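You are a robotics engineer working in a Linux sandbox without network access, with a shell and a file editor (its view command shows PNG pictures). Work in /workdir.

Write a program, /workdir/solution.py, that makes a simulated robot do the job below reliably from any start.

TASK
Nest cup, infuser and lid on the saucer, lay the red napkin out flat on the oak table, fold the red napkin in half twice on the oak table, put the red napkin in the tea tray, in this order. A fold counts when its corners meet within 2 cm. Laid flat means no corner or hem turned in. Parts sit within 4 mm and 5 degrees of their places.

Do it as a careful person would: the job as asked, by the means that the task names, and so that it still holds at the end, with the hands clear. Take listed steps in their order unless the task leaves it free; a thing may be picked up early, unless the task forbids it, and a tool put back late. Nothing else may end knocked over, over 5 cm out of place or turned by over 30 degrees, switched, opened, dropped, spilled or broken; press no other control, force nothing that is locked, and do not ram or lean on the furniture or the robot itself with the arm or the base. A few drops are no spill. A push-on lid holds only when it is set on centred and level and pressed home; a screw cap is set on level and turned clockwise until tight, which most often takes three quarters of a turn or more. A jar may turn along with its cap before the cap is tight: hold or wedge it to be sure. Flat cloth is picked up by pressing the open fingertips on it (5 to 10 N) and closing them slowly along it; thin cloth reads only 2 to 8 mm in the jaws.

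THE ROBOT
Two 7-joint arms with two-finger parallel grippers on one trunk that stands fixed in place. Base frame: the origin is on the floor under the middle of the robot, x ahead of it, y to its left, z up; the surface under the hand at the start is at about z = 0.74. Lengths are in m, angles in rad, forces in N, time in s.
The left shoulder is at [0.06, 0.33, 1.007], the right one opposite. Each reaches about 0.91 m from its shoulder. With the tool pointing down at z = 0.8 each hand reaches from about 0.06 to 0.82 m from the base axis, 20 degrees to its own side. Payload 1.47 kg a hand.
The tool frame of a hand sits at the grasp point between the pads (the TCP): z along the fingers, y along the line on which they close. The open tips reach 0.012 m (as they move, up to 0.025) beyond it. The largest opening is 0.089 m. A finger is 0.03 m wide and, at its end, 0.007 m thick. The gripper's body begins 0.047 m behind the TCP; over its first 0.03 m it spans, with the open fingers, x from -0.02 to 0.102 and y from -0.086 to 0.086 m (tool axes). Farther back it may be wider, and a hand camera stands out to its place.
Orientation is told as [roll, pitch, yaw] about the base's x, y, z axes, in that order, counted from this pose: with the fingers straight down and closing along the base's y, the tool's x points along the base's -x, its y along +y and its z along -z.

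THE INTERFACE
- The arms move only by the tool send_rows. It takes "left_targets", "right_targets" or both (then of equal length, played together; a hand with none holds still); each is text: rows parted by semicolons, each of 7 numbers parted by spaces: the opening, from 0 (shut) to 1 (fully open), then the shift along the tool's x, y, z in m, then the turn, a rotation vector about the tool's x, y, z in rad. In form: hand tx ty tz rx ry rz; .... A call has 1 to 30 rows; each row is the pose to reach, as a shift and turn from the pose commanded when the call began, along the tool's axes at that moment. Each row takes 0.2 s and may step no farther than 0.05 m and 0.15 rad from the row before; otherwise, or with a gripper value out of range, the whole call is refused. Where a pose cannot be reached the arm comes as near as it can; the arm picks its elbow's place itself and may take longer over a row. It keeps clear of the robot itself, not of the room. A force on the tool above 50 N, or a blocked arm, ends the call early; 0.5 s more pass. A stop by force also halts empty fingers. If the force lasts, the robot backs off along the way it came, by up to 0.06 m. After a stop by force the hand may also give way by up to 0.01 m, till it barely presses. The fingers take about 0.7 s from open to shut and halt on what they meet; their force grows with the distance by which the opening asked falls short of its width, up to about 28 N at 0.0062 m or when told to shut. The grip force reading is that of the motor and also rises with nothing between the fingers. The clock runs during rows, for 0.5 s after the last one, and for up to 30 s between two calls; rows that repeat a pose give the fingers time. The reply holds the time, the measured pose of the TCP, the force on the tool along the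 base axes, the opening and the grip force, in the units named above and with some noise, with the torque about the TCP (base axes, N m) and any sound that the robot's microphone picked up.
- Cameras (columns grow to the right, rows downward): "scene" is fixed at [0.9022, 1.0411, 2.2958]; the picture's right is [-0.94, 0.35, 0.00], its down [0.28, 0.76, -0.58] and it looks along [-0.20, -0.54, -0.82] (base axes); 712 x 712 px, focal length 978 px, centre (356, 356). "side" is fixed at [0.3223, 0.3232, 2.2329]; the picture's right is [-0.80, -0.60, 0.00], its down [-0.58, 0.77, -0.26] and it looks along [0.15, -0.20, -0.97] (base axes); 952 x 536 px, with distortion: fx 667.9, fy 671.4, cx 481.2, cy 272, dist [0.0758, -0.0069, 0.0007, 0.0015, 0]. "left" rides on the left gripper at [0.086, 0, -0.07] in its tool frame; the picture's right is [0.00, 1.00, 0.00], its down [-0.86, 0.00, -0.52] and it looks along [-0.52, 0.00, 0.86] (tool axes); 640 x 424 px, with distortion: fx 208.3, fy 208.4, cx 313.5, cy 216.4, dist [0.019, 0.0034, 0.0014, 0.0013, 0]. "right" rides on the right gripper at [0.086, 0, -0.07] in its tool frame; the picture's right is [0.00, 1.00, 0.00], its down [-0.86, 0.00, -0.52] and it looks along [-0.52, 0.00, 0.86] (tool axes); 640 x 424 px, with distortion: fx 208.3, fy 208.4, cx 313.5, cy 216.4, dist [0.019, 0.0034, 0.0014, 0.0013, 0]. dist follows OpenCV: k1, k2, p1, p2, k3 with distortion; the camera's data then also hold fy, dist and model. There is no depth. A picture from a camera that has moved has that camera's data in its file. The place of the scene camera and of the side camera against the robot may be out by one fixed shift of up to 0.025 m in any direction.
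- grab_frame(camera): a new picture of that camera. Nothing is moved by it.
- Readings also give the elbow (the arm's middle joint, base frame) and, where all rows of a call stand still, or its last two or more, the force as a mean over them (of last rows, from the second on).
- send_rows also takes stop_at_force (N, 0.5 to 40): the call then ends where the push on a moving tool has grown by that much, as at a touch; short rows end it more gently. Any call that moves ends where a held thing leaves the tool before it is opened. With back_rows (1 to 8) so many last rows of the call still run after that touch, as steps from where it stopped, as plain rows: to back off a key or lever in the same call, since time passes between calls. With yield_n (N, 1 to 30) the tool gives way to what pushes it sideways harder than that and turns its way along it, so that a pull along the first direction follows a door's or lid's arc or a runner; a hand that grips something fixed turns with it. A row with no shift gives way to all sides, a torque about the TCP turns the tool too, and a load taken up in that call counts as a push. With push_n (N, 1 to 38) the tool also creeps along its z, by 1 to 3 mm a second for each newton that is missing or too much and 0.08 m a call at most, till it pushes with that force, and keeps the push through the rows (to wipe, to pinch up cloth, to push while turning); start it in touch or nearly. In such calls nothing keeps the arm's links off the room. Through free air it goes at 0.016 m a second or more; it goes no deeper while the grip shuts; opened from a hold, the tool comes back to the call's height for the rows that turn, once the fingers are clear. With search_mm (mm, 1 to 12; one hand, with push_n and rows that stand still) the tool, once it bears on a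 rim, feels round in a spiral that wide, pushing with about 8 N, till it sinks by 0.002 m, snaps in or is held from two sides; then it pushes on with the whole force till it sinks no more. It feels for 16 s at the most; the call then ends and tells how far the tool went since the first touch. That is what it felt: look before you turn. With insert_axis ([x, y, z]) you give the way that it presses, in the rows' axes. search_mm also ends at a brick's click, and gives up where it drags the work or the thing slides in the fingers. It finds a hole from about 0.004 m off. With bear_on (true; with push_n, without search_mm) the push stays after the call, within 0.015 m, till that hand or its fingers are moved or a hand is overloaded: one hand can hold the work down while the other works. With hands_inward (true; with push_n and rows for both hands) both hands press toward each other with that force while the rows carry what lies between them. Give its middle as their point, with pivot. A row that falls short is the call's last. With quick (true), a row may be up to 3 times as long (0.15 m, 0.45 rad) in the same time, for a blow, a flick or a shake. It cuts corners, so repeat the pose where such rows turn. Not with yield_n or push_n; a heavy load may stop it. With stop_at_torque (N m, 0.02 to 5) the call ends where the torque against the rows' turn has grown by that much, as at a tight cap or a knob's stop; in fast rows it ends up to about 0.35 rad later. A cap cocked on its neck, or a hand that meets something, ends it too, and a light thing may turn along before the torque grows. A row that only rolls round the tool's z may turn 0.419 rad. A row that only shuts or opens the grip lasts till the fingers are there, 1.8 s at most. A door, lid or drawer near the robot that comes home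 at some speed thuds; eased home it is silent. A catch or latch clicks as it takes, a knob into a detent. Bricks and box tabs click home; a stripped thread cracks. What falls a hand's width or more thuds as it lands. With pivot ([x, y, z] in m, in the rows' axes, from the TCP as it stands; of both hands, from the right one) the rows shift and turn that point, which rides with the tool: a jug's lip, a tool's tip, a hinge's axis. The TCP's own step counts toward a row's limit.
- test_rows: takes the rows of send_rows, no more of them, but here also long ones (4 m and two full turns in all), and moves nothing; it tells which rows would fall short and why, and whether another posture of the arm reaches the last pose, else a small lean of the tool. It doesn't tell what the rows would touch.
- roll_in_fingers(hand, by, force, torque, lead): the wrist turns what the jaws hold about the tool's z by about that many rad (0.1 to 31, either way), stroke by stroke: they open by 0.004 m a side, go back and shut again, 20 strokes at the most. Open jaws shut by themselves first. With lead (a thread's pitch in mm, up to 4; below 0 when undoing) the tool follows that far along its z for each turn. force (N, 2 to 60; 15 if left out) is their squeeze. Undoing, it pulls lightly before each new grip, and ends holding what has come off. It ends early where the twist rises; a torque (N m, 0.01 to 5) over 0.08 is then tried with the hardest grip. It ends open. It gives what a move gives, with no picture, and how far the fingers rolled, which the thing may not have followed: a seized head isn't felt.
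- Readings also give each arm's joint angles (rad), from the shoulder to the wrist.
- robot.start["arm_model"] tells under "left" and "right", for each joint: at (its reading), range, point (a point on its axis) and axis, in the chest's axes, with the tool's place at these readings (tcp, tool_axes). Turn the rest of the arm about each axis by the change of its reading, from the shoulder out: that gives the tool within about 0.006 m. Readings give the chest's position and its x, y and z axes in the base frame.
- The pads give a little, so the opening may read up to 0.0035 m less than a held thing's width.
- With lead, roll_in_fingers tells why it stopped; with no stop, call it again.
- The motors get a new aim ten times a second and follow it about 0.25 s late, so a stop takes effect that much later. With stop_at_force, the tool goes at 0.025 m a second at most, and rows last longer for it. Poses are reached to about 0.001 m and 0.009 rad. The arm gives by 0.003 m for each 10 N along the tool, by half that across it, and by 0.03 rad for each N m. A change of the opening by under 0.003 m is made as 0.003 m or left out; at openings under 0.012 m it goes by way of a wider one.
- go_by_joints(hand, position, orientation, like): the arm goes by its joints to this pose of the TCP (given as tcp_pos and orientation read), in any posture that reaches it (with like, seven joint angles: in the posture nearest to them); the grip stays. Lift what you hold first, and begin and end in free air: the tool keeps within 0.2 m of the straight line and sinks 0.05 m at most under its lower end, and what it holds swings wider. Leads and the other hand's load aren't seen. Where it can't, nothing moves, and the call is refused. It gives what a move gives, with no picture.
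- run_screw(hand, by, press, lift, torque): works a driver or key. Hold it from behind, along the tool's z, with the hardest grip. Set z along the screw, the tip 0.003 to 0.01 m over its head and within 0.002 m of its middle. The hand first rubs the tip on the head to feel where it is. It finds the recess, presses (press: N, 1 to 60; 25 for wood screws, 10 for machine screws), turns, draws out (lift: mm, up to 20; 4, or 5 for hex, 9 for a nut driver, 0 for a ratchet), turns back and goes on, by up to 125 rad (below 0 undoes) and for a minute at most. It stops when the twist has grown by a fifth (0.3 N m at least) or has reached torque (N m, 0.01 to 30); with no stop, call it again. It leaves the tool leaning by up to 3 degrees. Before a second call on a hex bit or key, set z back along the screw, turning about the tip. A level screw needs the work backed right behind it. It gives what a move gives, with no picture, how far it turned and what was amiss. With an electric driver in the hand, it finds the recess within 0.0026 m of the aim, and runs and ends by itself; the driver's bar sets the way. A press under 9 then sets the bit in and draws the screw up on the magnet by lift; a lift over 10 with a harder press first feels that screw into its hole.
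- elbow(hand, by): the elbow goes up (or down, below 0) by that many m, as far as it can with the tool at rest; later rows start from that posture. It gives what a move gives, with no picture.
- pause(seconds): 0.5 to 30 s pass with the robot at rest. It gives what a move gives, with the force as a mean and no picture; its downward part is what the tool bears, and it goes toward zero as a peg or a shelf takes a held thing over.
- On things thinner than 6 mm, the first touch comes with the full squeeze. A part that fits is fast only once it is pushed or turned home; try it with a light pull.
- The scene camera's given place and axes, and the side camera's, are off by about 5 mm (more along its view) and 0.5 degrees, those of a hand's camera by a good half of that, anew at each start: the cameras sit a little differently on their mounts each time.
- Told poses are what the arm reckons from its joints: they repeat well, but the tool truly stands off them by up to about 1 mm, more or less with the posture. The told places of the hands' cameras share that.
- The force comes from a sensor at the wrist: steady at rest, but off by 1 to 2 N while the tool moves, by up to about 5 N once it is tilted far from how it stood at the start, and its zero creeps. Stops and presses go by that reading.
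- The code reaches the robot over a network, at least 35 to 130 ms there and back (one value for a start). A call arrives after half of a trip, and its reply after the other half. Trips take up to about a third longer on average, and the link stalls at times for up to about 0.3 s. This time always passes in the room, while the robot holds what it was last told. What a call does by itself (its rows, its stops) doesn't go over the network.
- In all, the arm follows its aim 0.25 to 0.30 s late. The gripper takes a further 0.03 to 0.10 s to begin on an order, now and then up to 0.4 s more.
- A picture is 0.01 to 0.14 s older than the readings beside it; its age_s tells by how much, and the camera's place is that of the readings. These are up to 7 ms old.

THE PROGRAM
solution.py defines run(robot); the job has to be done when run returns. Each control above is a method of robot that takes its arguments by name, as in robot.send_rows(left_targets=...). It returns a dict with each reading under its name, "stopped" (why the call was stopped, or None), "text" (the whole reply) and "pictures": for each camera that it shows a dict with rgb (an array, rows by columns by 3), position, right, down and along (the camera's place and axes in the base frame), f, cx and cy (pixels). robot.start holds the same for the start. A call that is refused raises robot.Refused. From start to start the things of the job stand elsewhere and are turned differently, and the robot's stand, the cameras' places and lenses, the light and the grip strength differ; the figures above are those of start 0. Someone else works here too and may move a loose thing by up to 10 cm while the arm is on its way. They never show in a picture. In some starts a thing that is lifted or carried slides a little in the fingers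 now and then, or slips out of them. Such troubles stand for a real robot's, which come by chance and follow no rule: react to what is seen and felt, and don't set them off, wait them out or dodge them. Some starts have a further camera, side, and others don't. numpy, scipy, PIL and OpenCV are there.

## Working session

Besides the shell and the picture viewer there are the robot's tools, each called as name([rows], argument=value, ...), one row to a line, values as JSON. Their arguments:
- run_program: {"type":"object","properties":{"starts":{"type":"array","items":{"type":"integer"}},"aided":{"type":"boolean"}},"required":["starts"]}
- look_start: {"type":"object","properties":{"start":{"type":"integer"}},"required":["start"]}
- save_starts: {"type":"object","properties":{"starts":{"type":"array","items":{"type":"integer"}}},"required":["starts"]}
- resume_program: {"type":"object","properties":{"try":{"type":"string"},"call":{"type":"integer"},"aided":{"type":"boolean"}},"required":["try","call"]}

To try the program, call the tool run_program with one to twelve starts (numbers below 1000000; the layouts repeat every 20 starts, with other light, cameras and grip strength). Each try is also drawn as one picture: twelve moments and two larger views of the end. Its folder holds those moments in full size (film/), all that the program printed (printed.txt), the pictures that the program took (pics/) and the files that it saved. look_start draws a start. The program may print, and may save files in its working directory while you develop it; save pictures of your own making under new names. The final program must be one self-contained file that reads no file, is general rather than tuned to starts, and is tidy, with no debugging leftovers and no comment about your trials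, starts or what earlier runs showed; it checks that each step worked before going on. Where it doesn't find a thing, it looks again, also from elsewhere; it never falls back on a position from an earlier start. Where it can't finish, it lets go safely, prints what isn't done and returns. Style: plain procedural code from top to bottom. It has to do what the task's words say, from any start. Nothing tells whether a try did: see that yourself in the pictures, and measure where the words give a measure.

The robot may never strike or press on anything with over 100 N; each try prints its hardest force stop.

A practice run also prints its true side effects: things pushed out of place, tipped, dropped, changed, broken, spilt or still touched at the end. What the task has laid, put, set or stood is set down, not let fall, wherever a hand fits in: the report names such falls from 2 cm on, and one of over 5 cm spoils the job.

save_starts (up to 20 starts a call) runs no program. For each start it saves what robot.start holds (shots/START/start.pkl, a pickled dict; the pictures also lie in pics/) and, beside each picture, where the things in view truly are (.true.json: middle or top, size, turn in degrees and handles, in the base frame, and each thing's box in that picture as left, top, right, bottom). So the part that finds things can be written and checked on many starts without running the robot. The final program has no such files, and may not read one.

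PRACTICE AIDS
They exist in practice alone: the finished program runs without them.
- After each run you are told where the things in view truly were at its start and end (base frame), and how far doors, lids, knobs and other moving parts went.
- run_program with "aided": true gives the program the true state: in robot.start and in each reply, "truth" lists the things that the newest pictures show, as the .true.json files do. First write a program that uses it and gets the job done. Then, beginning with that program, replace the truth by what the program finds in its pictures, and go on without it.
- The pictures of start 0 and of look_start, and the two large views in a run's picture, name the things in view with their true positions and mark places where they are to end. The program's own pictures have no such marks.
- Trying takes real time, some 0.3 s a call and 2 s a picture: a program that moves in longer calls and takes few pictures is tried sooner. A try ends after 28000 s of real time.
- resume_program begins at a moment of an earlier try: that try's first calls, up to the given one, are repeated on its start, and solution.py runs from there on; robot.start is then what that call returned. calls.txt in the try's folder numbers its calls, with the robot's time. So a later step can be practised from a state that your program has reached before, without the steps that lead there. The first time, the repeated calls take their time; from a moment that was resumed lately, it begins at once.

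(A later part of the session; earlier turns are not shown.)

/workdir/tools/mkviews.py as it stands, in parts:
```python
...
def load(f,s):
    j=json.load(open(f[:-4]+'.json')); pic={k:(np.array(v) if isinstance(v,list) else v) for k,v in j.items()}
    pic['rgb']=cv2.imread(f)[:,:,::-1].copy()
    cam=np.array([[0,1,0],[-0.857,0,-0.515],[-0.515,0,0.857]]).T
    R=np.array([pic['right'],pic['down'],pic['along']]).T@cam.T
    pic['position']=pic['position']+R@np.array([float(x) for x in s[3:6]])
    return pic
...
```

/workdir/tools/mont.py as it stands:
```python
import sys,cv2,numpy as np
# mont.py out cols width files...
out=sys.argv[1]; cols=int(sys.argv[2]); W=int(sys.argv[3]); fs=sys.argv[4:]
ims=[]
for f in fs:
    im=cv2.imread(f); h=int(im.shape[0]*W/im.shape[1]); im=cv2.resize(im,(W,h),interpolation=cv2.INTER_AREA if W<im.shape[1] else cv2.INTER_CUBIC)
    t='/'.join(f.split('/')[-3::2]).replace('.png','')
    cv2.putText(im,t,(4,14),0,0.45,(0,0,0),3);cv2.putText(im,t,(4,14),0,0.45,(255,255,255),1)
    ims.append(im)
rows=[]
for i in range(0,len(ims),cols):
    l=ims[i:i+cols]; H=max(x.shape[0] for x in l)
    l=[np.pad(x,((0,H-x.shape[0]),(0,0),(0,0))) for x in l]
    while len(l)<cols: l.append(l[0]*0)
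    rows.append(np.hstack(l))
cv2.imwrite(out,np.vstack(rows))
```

```bash
cd /workdir; cp -r src src_bak_0140; python -c "
import json; d=json.load(open('tools/layouts.json')); print(type(d), len(d)); print(list(d.items())[:2] if isinstance(d,dict) else d[:2])"; cat exp/su31.py exp/c2.py | head -40; grep -hE "RES corner" runs/206_start{62,63,75,78}/log.txt | sed -E 's/ +/ /g' | awk '$0~/ 3[0-9][0-9]\.\]$/' | cut -c1-150 | head -30; python tools/mont.py view/m.png 9 210 runs/206_start62/v*.jpg runs/206_start79/v*.jpg
```

```text
def resume(robot):
    setup(robot, 0.444, 0.1, [0.3341, -0.2977], [0.495, -0.3, 178.5]); S['tray side'] = -0.16402384964236658
    S['shift'] = {h: np.array(v) for h, v in {'right': [-0.00317, 0.002, 0.00246], 'left': [-0.00188, 0.00107, 0.00285]}.items()}
def run(robot):
    resume(robot); guarded(job, robot)

def plan_carry(view):
    middle, outward = oblong(view)[0], fold_side(view)
    S['fold side'] = outward
    hems = unit(heading(outward) - np.pi / 2)
    a, s = np.array([outward, hems]) @ (view['outline'] - middle).T
    spot = middle + (a[abs(s - P['off']) < 0.02].max() - P['in'] - P['g'] * WIDEST / 2) * outward + P['off'] * hems
    S['frame'] = middle, -outward, hems; note('carry')  # dbg
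    free = S['tray way'] * np.sign((S['tray'] - S['stack']) @ S['tray way'])
    ways = []
    for hand in HANDS:
        for way, goal in ((free, S['tray'] + 0.15 * free), (-free, S['tray'])):
            turn = wrap(heading(way) - heading(outward))
            goal = goal + P['off'] * unit(heading(way) - np.pi / 2)
            ways += [dict(grasp, hand=hand, way=way, goal=goal, turn=turn)
                     for grasp in pinches(hand, spot, hems, 0.05 * abs(turn) + 0.5 * (hand == 'left'), goal, turn)]
    return min(ways, key=lambda way: way['cost'], default=None)


def carry_to_tray(view):
    grasp = plan_carry(view)
    hand, way, goal, yaw = grasp['hand'], grasp['way'], grasp['goal'], grasp['yaw'] + grasp['turn']
    log('   carry', P, hand, way, goal, round(grasp['cost'], 2), grasp['yaw'], grasp['tilt'], grasp['turn'])  # dbg
    if hand == 'right':
        park('left')
    LAY = P['lay']
    places = lambda steps: {hand: [(*(goal + ahead * way), TRAY_FLOOR + z, yaw) for ahead, z in steps]}
    aims = aim_pinches(view, {hand: grasp}, P['g'])
    press(aims, P['g'])
    pinch([hand], -P['g'] * WIDEST / 2 * S['fold side'] * P.get('drift', 1))
    note('pinch'); look(hand)  # dbg
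    lifted = [(*(fingertips(hand)[:2] - 0.03 * S['fold side']), z, grasp['yaw']) for z in (TABLE + 0.1, TRAY_FLOOR + LAY[0][1])]
    if not (lead({hand: lifted}) and lead(places(LAY[:2]), hold=2) and holds(hand)):
        return put_down()
    S['frame'] = goal, -way, way[::-1] * [1, -1]; note('hang'); look(hand)  # dbg
 282.8 629 RES corner spread 4.7 alike 0.99 hidden 47.7 length 173.4 [136.1 334.9] true [ 4. 6. 333. 335. 338. 340.]
 286.0 633 RES corner spread 7.3 alike 0.98 hidden 8.4 length 173.4 [335.8 164.2] true [ 4. 6. 333. 335. 338. 340.]
1459.7 3374 RES corner spread 11.4 alike 0.97 hidden 2.9 length 169.6 [161.5 334.5] true [ 10. 13. 324. 334. 337. 347.]
1462.2 3378 RES corner spread 5.0 alike 0.98 hidden 20.6 length 169.6 [340.7 149.7] true [ 10. 13. 324. 334. 337. 347.]
 804.6 1740 RES corner spread 4.5 alike 0.98 hidden 18.5 length 172.9 [150.8 330. ] true [ 4. 4. 330. 332. 334. 337.]
 807.5 1744 RES corner spread 5.8 alike 0.97 hidden 8.7 length 172.9 [335.6 164.3] true [ 4. 4. 330. 332. 334. 337.]
 847.6 1823 RES corner spread 5.7 alike 0.98 hidden 0.8 length 178.2 [160.4 326.7] true [ 4. 5. 329. 330. 333. 334.]
 850.4 1827 RES corner spread 8.6 alike 0.97 hidden 9.1 length 178.2 [333.1 164.5] true [ 4. 5. 329. 330. 333. 334.]
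 872.9 1855 RES corner spread 6.4 alike 0.98 hidden 1.9 length 176.2 [160.9 325.7] true [ 4. 5. 329. 330. 333. 334.]
 875.6 1859 RES corner spread 7.6 alike 0.97 hidden 9.5 length 176.2 [332.2 164.7] true [ 4. 5. 329. 330. 333. 334.]
1378.6 3227 RES corner spread 5.8 alike 0.98 hidden 14.5 length 169.9 [167.2 334. ] true [ 6. 9. 330. 332. 333. 335.]
1381.4 3231 RES corner spread 9.2 alike 0.98 hidden 14.9 length 169.9 [330. 167.5] true [ 6. 9. 330. 332. 333. 335.]
1424.1 3316 RES corner spread 5.7 alike 0.98 hidden 7.1 length 179.2 [163.6 328.2] true [ 5. 6. 327. 328. 329. 331.]
1427.0 3320 RES corner spread 6.4 alike 0.99 hidden 10.7 length 179.2 [324.4 165.4] true [ 5. 6. 327. 328. 329. 331.]
 254.2 464 RES corner spread 2.2 alike 0.99 hidden 3.9 length 169.2 [158.1 342.8] true [ 9. 13. 326. 332. 338. 344.]
 256.7 468 RES corner spread 18.4 alike 0.98 hidden 4.7 length 169.2 [333.4 162.4] true [ 9. 13. 326. 332. 338. 344.]
 726.8 1622 RES corner spread 8.5 alike 0.95 hidden 8.6 length 171.3 [164.3 339.7] true [ 8. 10. 328. 330. 336. 338.]
 729.4 1626 RES corner spread 7.1 alike 0.98 hidden 10.2 length 171.3 [329.7 165.1] true [ 8. 10. 328. 330. 336. 338.]
 774.6 1714 RES corner spread 7.1 alike 0.95 hidden 3.5 length 180.4 [158.3 334.7] true [ 8. 11. 327. 330. 334. 336.]
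 777.9 1719 RES corner spread 6.0 alike 0.98 hidden 2.8 length 180.4 [325.6 161.4] true [ 8. 11. 327. 330. 334. 336.]
1070.8 2412 RES corner spread 6.4 alike 0.98 hidden 9.2 length 171.7 [164.6 339.2] true [ 2. 13. 326. 328. 339. 341.]
1073.3 2417 RES corner spread 10.2 alike 0.93 hidden 12.2 length 171.7 [329.1 166.1] true [ 2. 13. 326. 328. 339. 341.]
1110.8 2499 RES corner spread 7.2 alike 0.97 hidden 1.1 length 178.0 [160.6 333.2] true [ 4. 11. 322. 325. 333. 336.]
1114.1 2504 RES corner spread 6.1 alike 0.92 hidden 8.3 length 178.0 [324.4 164.2] true [ 4. 11. 322. 325. 333. 336.]
1136.7 2533 RES corner spread 7.2 alike 0.98 hidden 1.3 length 177.9 [160.6 332.1] true [ 4. 11. 322. 325. 333. 336.]
1140.2 2538 RES corner spread 6.1 alike 0.92 hidden 7.7 length 177.9 [324.4 163.8] true [ 4. 11. 322. 325. 333. 336.]
1567.0 3695 RES corner spread 5.7 alike 0.98 hidden 11.7 length 171.6 [165.8 336.7] true [ 3. 13. 326. 326. 338. 338.]
1569.5 3698 RES corner spread 21.1 alike 0.96 hidden 12.0 length 171.6 [314.8 166. ] true [ 3. 13. 326. 326. 338. 338.]
 468.8 1046 RES corner spread 2.2 alike 0.98 hidden 4.9 length 169.9 [162.4 335.5] true [ 2. 8. 331. 332. 339. 339.]
 472.2 1050 RES corner spread 5.7 alike 0.97 hidden 8.1 length 169.9 [330.9 164. ] true [ 2. 8. 331. 332. 339. 339.]
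Traceback (most recent call last):
  File "<string>", line 2, in <module>
    import json; d=json.load(open('tools/layouts.json')); print(type(d), len(d)); print(list(d.items())[:2] if isinstance(d,dict) else d[:2])
                             ~~~~^^^^^^^^^^^^^^^^^^^^^^
FileNotFoundError: [Errno 2] No such file or directory: 'tools/layouts.json'
```

View /workdir/view/m.png

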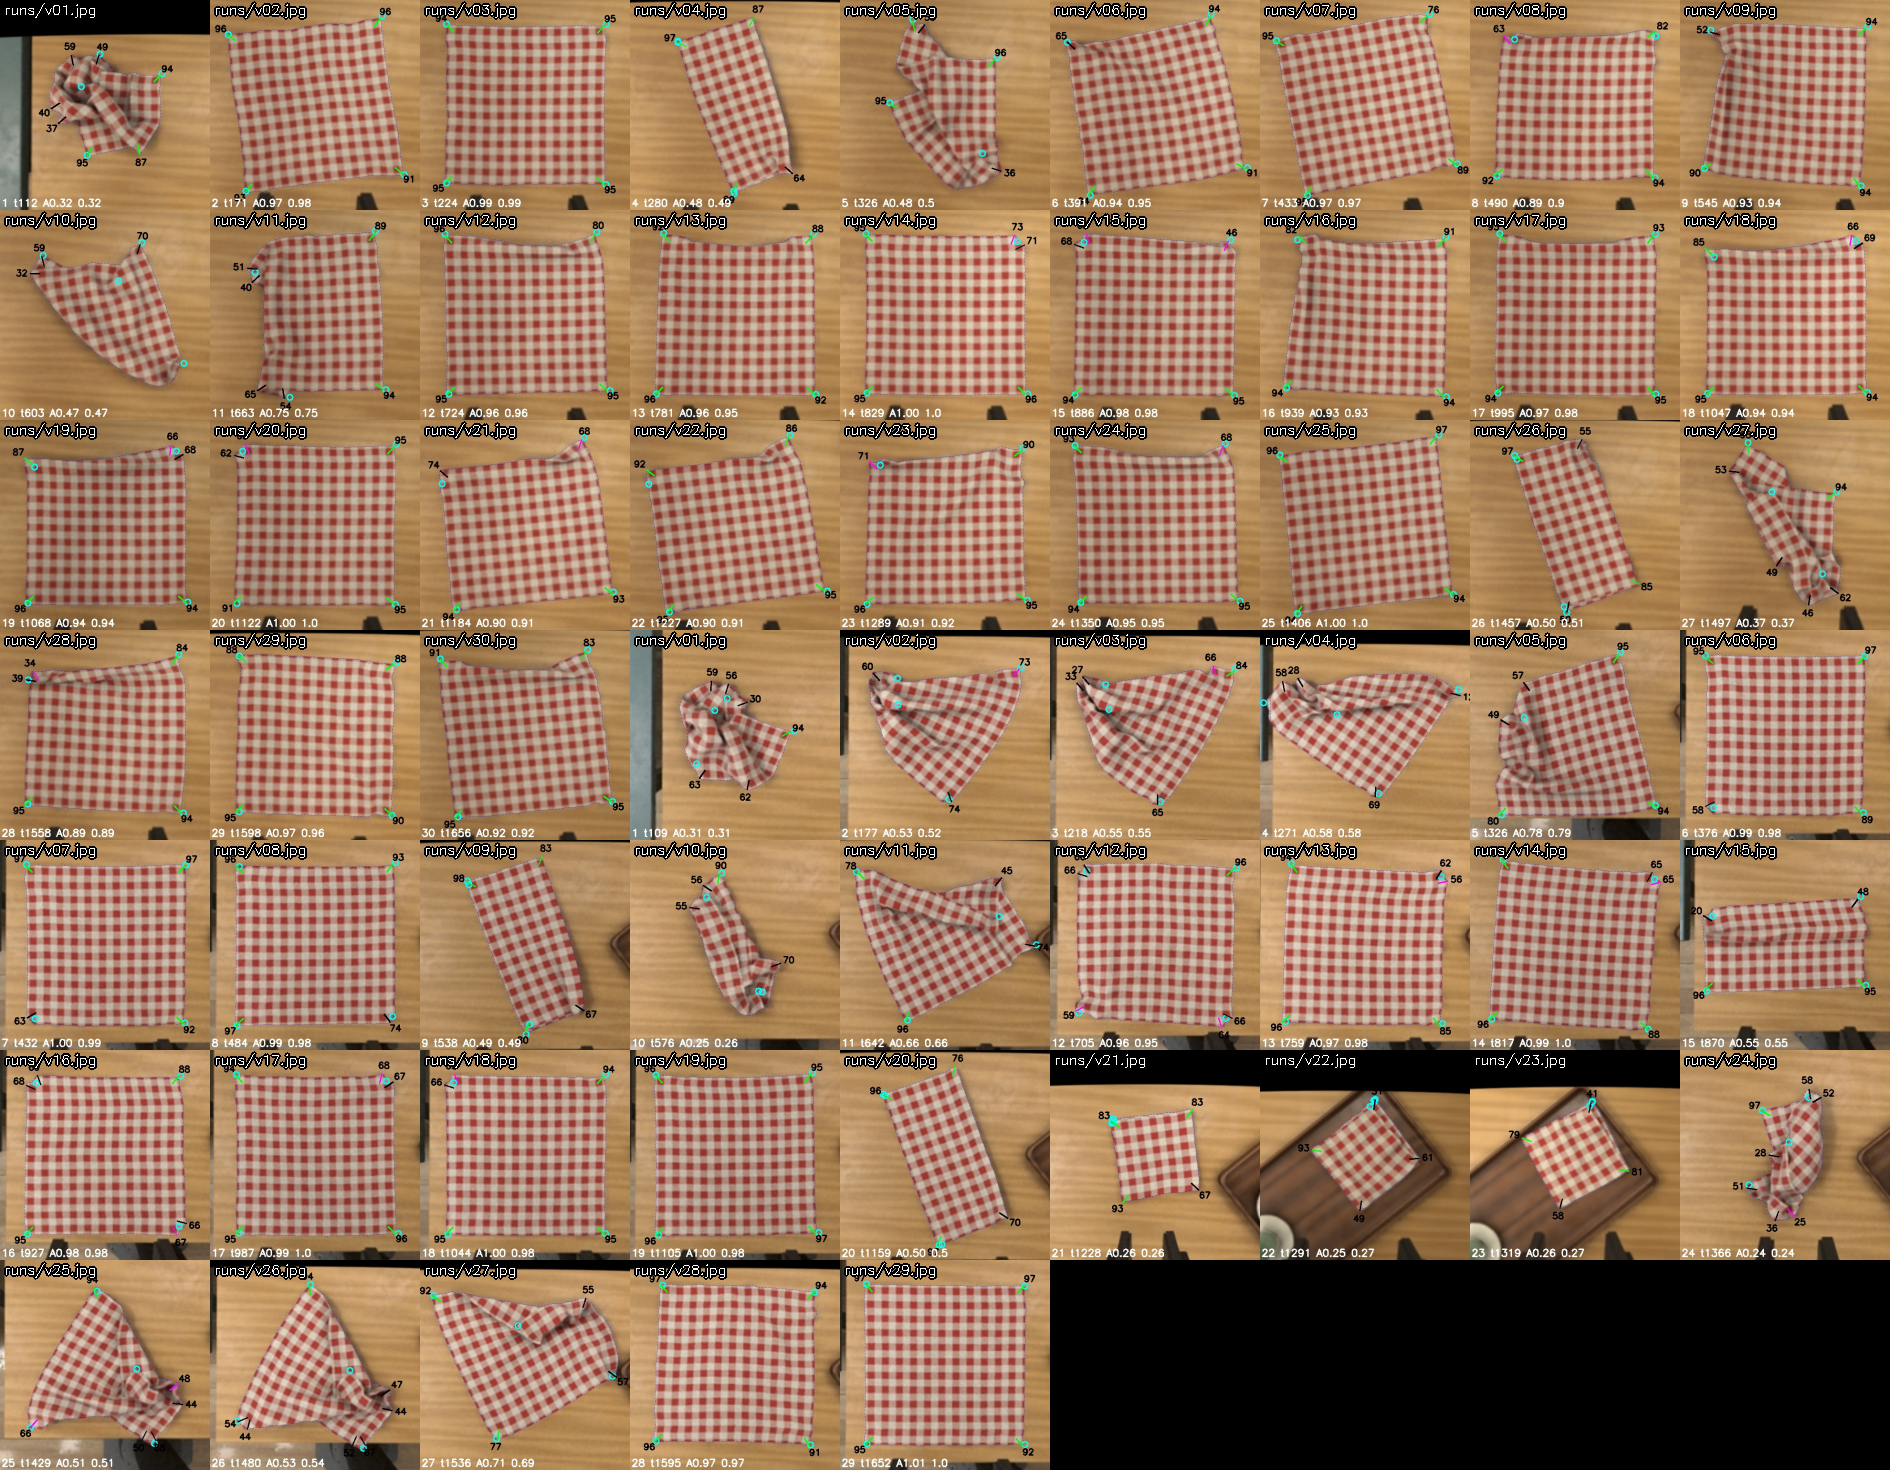

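```bash
cd /workdir; wc -l src/*; cat src/00_head.py src/10_move.py src/60_cloth.py
```

```text
   26 src/00_head.py
  111 src/10_move.py
   24 src/20_cam.py
   43 src/25_survey.py
   82 src/30_see_tea.py
  184 src/35_see_cloth.py
   67 src/50_survey.py
  170 src/55_tea.py
  296 src/60_cloth.py
  174 src/65_flatten.py
  193 src/70_fold.py
   91 src/75_stow.py
   77 src/90_run.py
  100 src/dbg.py
 1638 total
"""Nests a tea set on its saucer, then spreads a napkin, folds it twice and lays it in the tray."""
import numpy as np
import cv2
from scipy.optimize import least_squares
from scipy.spatial.transform import Rotation

HANDS = ('left', 'right')
OUTWARD = {'left': 1, 'right': -1}
SHOULDER = {'left': np.array([0.06, 0.33]), 'right': np.array([0.06, -0.33])}
DOWN = np.diag([-1.0, 1.0, -1.0])
UP = np.array([0.0, 0.0, 1.0])
WIDEST = 0.089
TIP = 0.0254
TABLE = 0.74
TRAY_FLOOR = TABLE + 0.006
TRAY_SIZE = np.array([0.46, 0.26])
SIDE = 0.333

# The robot, its last reply, the openings last asked for, and what has been measured so far.
S = {}


class Failed(Exception):
    """A step cannot be finished."""


# ---------------------------------------------------------------- moving

def wrap(angle):
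    return (angle + np.pi) % (2 * np.pi) - np.pi


def unit(angle):
    return np.array([np.cos(angle), np.sin(angle)])


def heading(v):
    return np.arctan2(v[1], v[0])


def at(xy, z):
    return np.array([xy[0], xy[1], z])


def tool(yaw=np.pi, lean=(0.0, 0.0)):
    """Tool axes: fingers down, turned by yaw, then leaning toward the level vector lean by its length."""
    return Rotation.from_rotvec([lean[1], -lean[0], 0]).as_matrix() @ Rotation.from_rotvec(yaw * UP).as_matrix() @ DOWN


def tip_reach(opening):
    """How far the fingertips stand out beyond the TCP."""
    return float(np.interp(opening, [0.3, 0.5, 0.7, 1.0], [TIP, 0.0236, 0.0207, 0.012]))


def pos(hand):
    return np.array(S['reply'][hand + '_tcp_pos'], float)


def axes(hand):
    return Rotation.from_euler('xyz', S['reply'][hand + '_orientation']).as_matrix() @ DOWN


def gap(hand):
    return S['reply'][hand + '_finger_gap']


def rows_text(hand, rows):
    p0, R0 = pos(hand), axes(hand)
    lines = ([g, *(R0.T @ (p - p0)), *Rotation.from_matrix(R0.T @ R).as_rotvec()] for p, R, g in rows)
    return '; '.join(' '.join('%.5f' % v for v in line) for line in lines)


def play(paths, **options):
    """Plays rows (place, axes, opening) of one hand or both. True if they ran to their end."""
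    n = max(len(rows) for rows in paths.values())
    paths = {hand: rows + rows[-1:] * (n - len(rows)) for hand, rows in paths.items()}
    for i in range(0, n, 30):
        targets = {hand + '_targets': rows_text(hand, rows[i:i + 30]) for hand, rows in paths.items()}
        reply = S['reply'] = S['robot'].send_rows(**targets, **options)
        for hand, rows in paths.items():
            S['opening'][hand] = rows[i:i + 30][-1][2]
        if reply['stopped'] or any('out of reach' in key for key in reply):
            log('   stop:', (reply['stopped'] or str([(k, v) for k, v in reply.items() if 'out of reach' in k]))[:170], {h: pos(h) for h in paths})  # dbg
            return False
    return True


def travel(ways, step=0.04, hold=0, opening=None, **options):
    """Takes the hands through their poses (place, axes) along straight lines, in step with each other."""
    rows = {hand: [(pos(hand), axes(hand), S['opening'][hand] if opening is None else opening)] for hand in ways}
    for poses in zip(*ways.values()):
        legs = {}
        for hand, (p1, R1) in zip(ways, poses):
            p0, R0, g = rows[hand][-1]
            legs[hand] = (p0, R0, g, p1 - p0, Rotation.from_matrix(R0.T @ R1).as_rotvec())
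        n = int(max(max(np.linalg.norm(d) / step, np.linalg.norm(w) / 0.13) for *_, d, w in legs.values())) + 1
        for hand, (p0, R0, g, d, w) in legs.items():
            rows[hand] += [(p0 + d * k / n, R0 @ Rotation.from_rotvec(w * k / n).as_matrix(), g) for k in range(1, n + 1)]
    return play({hand: r[1:] + r[-1:] * hold for hand, r in rows.items()}, **options)


def move(hand, *places, R=None, **options):
    return travel({hand: [(p, axes(hand) if R is None else R) for p in places]}, **options)


def grip(hands, *openings):
    return play({hand: [(pos(hand), axes(hand), g) for g in openings] for hand in hands})


def touch_down(hand, depth, force=3):
    """Lowers the hand by depth at the most. True if it met something."""
    move(hand, pos(hand) - depth * UP, step=0.004, stop_at_force=force)
    return bool(S['reply']['stopped'])


def jump(hand, p, R):
    """Goes to a pose through free air, ending with the elbow up. True if the arm got there."""
    side = 1 if hand == 'right' else -1
    swing = side * heading((p - 0.25 * R[:, 2])[:2] - SHOULDER[hand])
    yaw = heading([R[1, 1] - R[0, 0], -R[0, 1] - R[1, 0]])
    like = [swing, 0.3, 0, 1.7, 0, 1.2, wrap(swing + np.pi - side * yaw)]
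    try:
        S['reply'] = S['robot'].go_by_joints(hand=hand, position=[float(v) for v in p], like=[float(v) for v in like],
                                             orientation=Rotation.from_matrix(R @ DOWN).as_euler('xyz').tolist())
    except S['robot'].Refused as e:
        log('   jump refused', hand, p, yaw, str(e)[:80])  # dbg
        return False
    return np.linalg.norm(pos(hand) - p) < 0.01


def look(hand):
    """A picture of the hand's camera, with its place corrected."""
    pic = dict(S['robot'].grab_frame(camera=hand)['pictures'][hand])
    pic['position'] = pic['position'] + axes(hand) @ S['shift'][hand]
    save(hand, pic)  # dbg
    return pic

# ---------------------------------------------------------------- handling cloth

# Balls (x, y, z in tool axes, radius) that cover a hand and its wrist.
HAND_BALLS = np.array([[0, 0, 0, 0.03], [0, 0.05, -0.07, 0.04], [0, -0.05, -0.07, 0.04], [0.075, 0, -0.075, 0.04],
                       [0, 0, -0.13, 0.06], [0, 0, -0.2, 0.06], [0, 0, -0.27, 0.08]])
HOVER = np.array([0.035, 0.0, 0.08])
PINCH = 0.4
SKIM = 0.033


def in_reach(hand, p, R, margin=0.0):
    """Whether the arm is long enough for a pose."""
    arm = p - 0.247 * R[:, 2] - at(SHOULDER[hand], 1.007)
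    axial = arm @ R[:, 2]
    return np.hypot(np.sqrt(arm @ arm - axial ** 2) - 0.076, axial) < 0.635 - margin


def wrist_turn(hand, xy, yaw):
    """How far a hand with this yaw is turned from the middle of its wrist's range."""
    return wrap(yaw - np.pi - heading(xy[:2] - SHOULDER[hand]))


def balls(p, R):
    return np.c_[p + HAND_BALLS[:, :3] @ R.T, HAND_BALLS[:, 3]]


def room(a, b):
    return (np.linalg.norm(a[:, None, :3] - b[:, :3], axis=-1) - a[:, None, 3] - b[:, 3]).min()


def tea_room(p, R):
    return room(balls(p, R), np.array([[*S['stack'], z, r] for z, r in ((0.76, 0.045), (0.80, 0.035), (0.83, 0.035))]))


def tips_at(hand, tip, yaw, tilt=0.0):
    """The pose with the low edge of the shut fingertips at a place, leaning outward if the reach needs it."""
    out = unit(heading(tip[:2] - SHOULDER[hand]))
    for lean in np.arange(0, 1.3, 0.02):
        R = tool(yaw, unit(yaw) * tilt + out * lean)
        p = tip - R @ [0.014 * np.sign(tilt), 0, TIP]
        if in_reach(hand, p, R, 0.008):
            break
    return p + 0.01 * np.sin(lean) * UP, R


def fingertips(hand):
    return pos(hand) + axes(hand) @ [0.014 * np.sign(S['tilt'][hand]), 0, TIP]


def yaw_of(hand):
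    R = axes(hand)
    return heading([R[1, 1] - R[0, 0], -R[0, 1] - R[1, 0]])


def lead(ways, step=0.025, **options):
    """Takes the shut fingertips through places (x, y, z, yaw). True if the hands got there with what they hold."""
    poses = {}
    for hand, way in ways.items():
        way = np.array([[*fingertips(hand), yaw_of(hand)], *way])
        way[:, 3] = [wrist_turn(hand, w, w[3]) for w in way]
        fine = np.concatenate([np.linspace(a, b, 3)[1:] for a, b in zip(way, way[1:])])
        poses[hand] = [tips_at(hand, w[:3], w[3] + np.pi + heading(w[:2] - SHOULDER[hand]), S['tilt'][hand]) for w in fine]
    return travel(poses, step=step, **options)


def stands(hand, xy, yaw, tilt):
    """Whether a hand can put its fingertips on the table there. Its pose, or None."""
    R = tool(yaw, unit(yaw) * tilt)
    p = at(xy, ground(xy)) - R @ [0.014 * np.sign(tilt), 0, TIP]
    if abs(wrist_turn(hand, xy, yaw)) < 2.5 and in_reach(hand, p + 0.02 * UP, R, 0.004):
        wrist = p - R @ (HOVER + 0.247 * UP)
        if min(tea_room(p, R) - 0.01, tea_room(p - R @ HOVER, R), abs(tray_room(xy) + 0.006) - 0.045, np.hypot(*wrist[:2]) - 0.2) > 0:
            return p, R


def pinches(hand, xy, ridge, cost=0.0, goal=None, turn=0.0):
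    """The ways in which a hand can pinch up a ridge at xy, and, if given, set it down turned at goal."""
    ways = []
    for yaw in heading(ridge) + np.array([0, np.pi]):
        for tilt in (0, -0.2, -0.35, 0.2, -0.5, 0.35, -0.65):
            pose = stands(hand, xy, yaw, tilt)
            if pose:
                twist = abs(wrist_turn(hand, xy, yaw))
                misfit = goal is not None and not (stands(hand, goal, yaw + turn, tilt) and abs(wrist_turn(hand, xy, yaw) + turn) < 3.1)
                ways.append({'cost': cost + 0.5 * abs(tilt) + 0.08 * twist + 0.6 * misfit, 'pose': pose, 'xy': xy, 'yaw': yaw, 'tilt': tilt})
    return ways


def keep_apart(left, right):
    """Whether the hands, and the arms as seen from above, keep clear of each other at two poses."""
    arms = [np.linspace(SHOULDER[hand], (p - 0.247 * R[:, 2])[:2], 12) for hand, (p, R) in zip(HANDS, (left, right))]
    return (np.linalg.norm(arms[0][:, None] - arms[1], axis=-1).min() > 0.13
            and all(room(*(balls(p - R @ back, R) for p, R in (left, right))) > 0.02 for back in (HOVER, 0 * HOVER)))


def pinch_pair(left, right):
    """The best two of the hands' pinches that keep clear of each other, or None."""
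    pairs = sorted(((a, b) for a in left for b in right), key=lambda pair: pair[0]['cost'] + pair[1]['cost'])
    return next(({'left': a, 'right': b} for a, b in pairs if keep_apart(a['pose'], b['pose'])), None)


def holds(hand):
    return gap(hand) > 0.001


def hover(hand, grasp, back=HOVER):
    """Brings the hand over a pinch, with the place in its camera's view."""
    p, R = grasp['pose']
    p = p - R @ back
    if pos(hand)[2] > 0.9:
        go(hand, *tips_at(hand, at(p, 0.91), grasp['yaw'], grasp['tilt']))
    S['tilt'][hand] = grasp['tilt']
    return move(hand, p, R=R, opening=PINCH)


def roll_torque(hand):
    return axes(hand)[:, 0] @ S['reply'][hand + '_ft_torque']


def press(poses, opening):
    """Presses the open fingertips evenly on the cloth."""
    rise = (tip_reach(opening) - TIP + 0.003) * UP
    travel({hand: [(p + rise + 0.03 * UP, R), (p + rise, R)] for hand, (p, R) in poses.items()}, step=0.02, opening=opening)
    S['unloaded'] = {hand: roll_torque(hand) for hand in poses}
    play({hand: [(pos(hand), axes(hand), opening)] * 5 for hand in poses}, push_n=7)
    balance(list(poses))


def balance(hands):
    """Rolls the pressing hands till both fingers of each bear the same."""
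    for _ in range(3):
        uneven = {hand: roll_torque(hand) - S['unloaded'][hand] for hand in hands}
        log('   uneven', np.round(list(uneven.values()), 2))  # dbg
        if max(map(abs, uneven.values())) < 0.045:
            return
        give = 0.025 + 0.00005 / (S['opening'][hands[0]] * WIDEST / 2 + 0.0035) ** 2
        play({hand: [(pos(hand), axes(hand) @ Rotation.from_rotvec([give * torque, 0, 0]).as_matrix(), S['opening'][hand])] * 3
              for hand, torque in uneven.items()}, push_n=7)


def pinch(hands, drift=np.zeros(2)):
    """Draws the pressed fingertips slowly together along the cloth, the hands moving by drift meanwhile. True if every hand holds cloth."""
    start = max(S['opening'][hand] for hand in hands)
    openings = [*np.linspace(start, 0.1, round((start - 0.1) / 0.06) + 1), 0, 0]
    play({hand: [(pos(hand) + at(drift, 0) * (1 - max(g, 0.1) / start), axes(hand), g) for g in openings] for hand in hands}, push_n=7)
    travel({hand: [(pos(hand) + 0.012 * UP, axes(hand))] for hand in hands}, step=0.006)
    log('   pinched', [gap(h) for h in hands])  # dbg
    return all(holds(hand) for hand in hands)


def lift_off(hands):
    """Takes the open hands up from the cloth."""
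    lead({hand: [(*fingertips(hand)[:2], z, yaw_of(hand)) for z in (fingertips(hand)[2] + 0.02, max(fingertips(hand)[2] + 0.03, 0.9))]
          for hand in hands}, step=0.04)


def unpinch(hands):
    """Opens the hands on the table under a light push, so that the fingers draw their ridges out flat again."""
    lead({hand: [(*fingertips(hand)[:2], ground(fingertips(hand)) + 0.003, yaw_of(hand))] for hand in hands}, step=0.01)
    rows = {}
    for hand in hands:
        held = S['held'].pop(hand, {})
        width = held.get('opening', PINCH) + 0.08
        openings = np.r_[[0] * 4, np.linspace(0.08, width, round(width / 0.06))]
        spreads = np.clip(openings / width - 0.3, 0, 1) * 0.004 * (len(hands) == 2)
        flap, end = (held.get(key, 0) * at(unit(heading(axes(hand)[:, k])), 0) for key, k in (('flap', 1), ('end', 0)))
        rows[hand] = [(pos(hand) + flap * g * WIDEST / 2 + end * s, axes(hand), g) for g, s in zip(openings, spreads)]
        S['released'].append(((fingertips(hand) + flap * 0.05)[:2], held.get('kind')))
    snap(hands, 'down')  # dbg
    play(rows, push_n=6)
    snap(hands, 'open')  # dbg
    lift_off(hands)


def put_down():
    """Lays whatever the hands hold on the table, drawn out, and lets go."""
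    for hand in HANDS:
        if S['opening'][hand] < 0.05 and not holds(hand):
            S['held'].pop(hand, None)
            grip([hand], PINCH)
            lift_off([hand])
            park(hand)
    hands = [hand for hand in HANDS if S['opening'][hand] < 0.05]
    if len(hands) == 1 and fingertips(hands[0])[2] > 0.85:
        lay_in_line(hands[0])
    elif hands and min(fingertips(hand)[2] for hand in hands) > 0.79:
        ahead = at([max(0.0, 0.5 - min(fingertips(hand)[0] for hand in hands)), 0], 0)
        lead({hand: [(*(fingertips(hand) + ahead), yaw_of(hand))] for hand in hands})
    if hands:
        unpinch(hands)


def skim(hand, goal, yaw):
    """Lowers the hand straight down and draws the cloth along the table for the last bit, which keeps its hem out."""
    lead({hand: [(*fingertips(hand)[:2], TABLE + 0.006, yaw), (*goal, TABLE + 0.005, yaw)]}, step=0.008)


def lay_in_line(hand):
    """Lets the napkin hang from one hand and lays it out at full length, toward the robot's right."""
    far, near = np.array([0.70, S['lane'] + 0.07 * OUTWARD[hand]]), np.array([0.35, S['lane'] - 0.1])
    start = fingertips(hand)[:2]
    yaw = np.pi + heading(near - SHOULDER[hand]) + np.clip(wrist_turn(hand, start, yaw_of(hand)), -1.5, 1.5)
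    rise = [(*start, 1.0, yaw_of(hand))]
    if tray_room(start) < 0:
        start = start + 0.06 * unit(heading(start - S['stack']))
        rise = [(*start, z, yaw_of(hand)) for z in (0.95, 1.35)] + [(0.45, S['tray side'] + 0.12, 1.35, yaw)]
    lead({hand: rise + [(*far, 1.17, yaw)]}, step=0.04, hold=2)
    if lead({hand: [(*(near + SKIM * unit(heading(far - near))), TABLE + 0.04, yaw)]}, step=0.03):
        skim(hand, near, yaw)
    S['napkin'] = (far + near) / 2


def napkin_hand():
    """The hand that works the napkin alone: the left one on the table, the right one over the tray."""
    return 'left' if tray_room(S['napkin']) > 0 else 'right'


def look_down(xy, height, reach):
    """Maps the cloth round a place from a height above it."""
    hand = napkin_hand()
    if pos(hand)[2] < 0.95 and height > 0.2:
        move(hand, at(pos(hand), 1.0))
    park(HANDS[hand == 'left'])
    lean = np.clip(1.5 * (xy[0] - 0.3), 0, 0.22)
    R = tool(np.pi, (lean, 0))
    p = at(xy + [(0.22 - lean) * height, 0], TABLE + height) - R @ [0.086, 0, -0.07]
    while tea_room(p, R) < 0.025:
        p[2] += 0.01
    while not in_reach(hand, p, R):
        p[:2] -= 0.01 * unit(heading(p[:2] - SHOULDER[hand]))
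    go(hand, p, R)
    return map_cloth(look(hand), xy, reach)


def recall_tips(view):
    """Marks the tips that the hands have just let go: as the corners they were, or as of no use if the heap opened no further."""
    no_gain = view['area'] < min(S.pop('area', -1) + 0.006, 0.7 * SIDE ** 2)
    for xy, kind in S['released']:
        tip = min(view['tips'], key=lambda t: np.linalg.norm(t['at'] - xy), default=None)
        if tip and np.linalg.norm(tip['at'] - xy) < 0.04 and tip['match'] < TRUE_CORNER:
            if no_gain:
                tip['match'] -= 0.3
            elif kind is not None:
                tip.update(kind=kind, known=True)


def look_at_napkin():
    """Maps the whole napkin and finds its tips."""
    height = 0.32 if S['folds'] == 2 else 0.44
    for attempt in range(9):
        view = look_down(S['napkin'], height, 0.36)
        if view is None:
            S['napkin'] = np.array([(0.45, 0.68)[attempt % 2], (S['edge'] - 0.2, 0.0, -0.25, -0.45)[attempt // 2 % 4]])
            height = 0.44
            continue
        S['napkin'] = (view['outline'].min(0) + view['outline'].max(0)) / 2
        if view['whole'] or attempt > 2:
            view['tips'] = find_tips(view)
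            recall_tips(view)
            show(view)  # dbg
            return view
        height = 0.50
    raise Failed('the napkin is not found')


def pinch_tips(tips, grasps):
    """Pinches tips of the napkin, after a close look that they are still there."""
    aims = {}
    S['tried'] += [tip['at'] for tip in tips.values()]
    if 'right' in tips and tips['right']['at'][1] > pos('left')[1] - 0.145:
        park('left')
    for hand, tip in sorted(tips.items(), reverse=True):
        if not hover(hand, grasps[hand]):
            return False
        view = map_cloth(look(hand), tip['at'], 0.12)
        near = [t for t in find_tips(view) if np.linalg.norm(t['at'] - tip['at']) < 0.025] if view else []
        seen = max(near, key=lambda t: t['match'] - 10 * np.linalg.norm(t['at'] - tip['at']), default=tip)
        log('   close look', hand, len(near), (seen['at'] - tip['at']) * 1000, '%.2f %.2f' % (tip['match'], seen['match']))  # dbg
        if not near and (view is None or tip['match'] > TRUE_CORNER or sample(view, 'mask', grasps[hand]['xy'][None])[0] < 0.5):
            return False
        p, R = grasps[hand]['pose']
        aims[hand] = (p + at(seen['at'] - tip['at'], 0), R)
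        if len(aims) < len(tips):
            move(hand, aims[hand][0] + 0.035 * UP)
    S['held'] = {hand: dict(grasps[hand], kind=tip['kind']) if is_corner(tip) else grasps[hand] for hand, tip in tips.items()}
    S['released'] = []
    press(aims, PINCH)
    if not pinch(list(aims)):
        return False
    S['tried'] = []
    return True


def is_corner(tip):
    return tip['match'] > TRUE_CORNER or 'known' in tip
```

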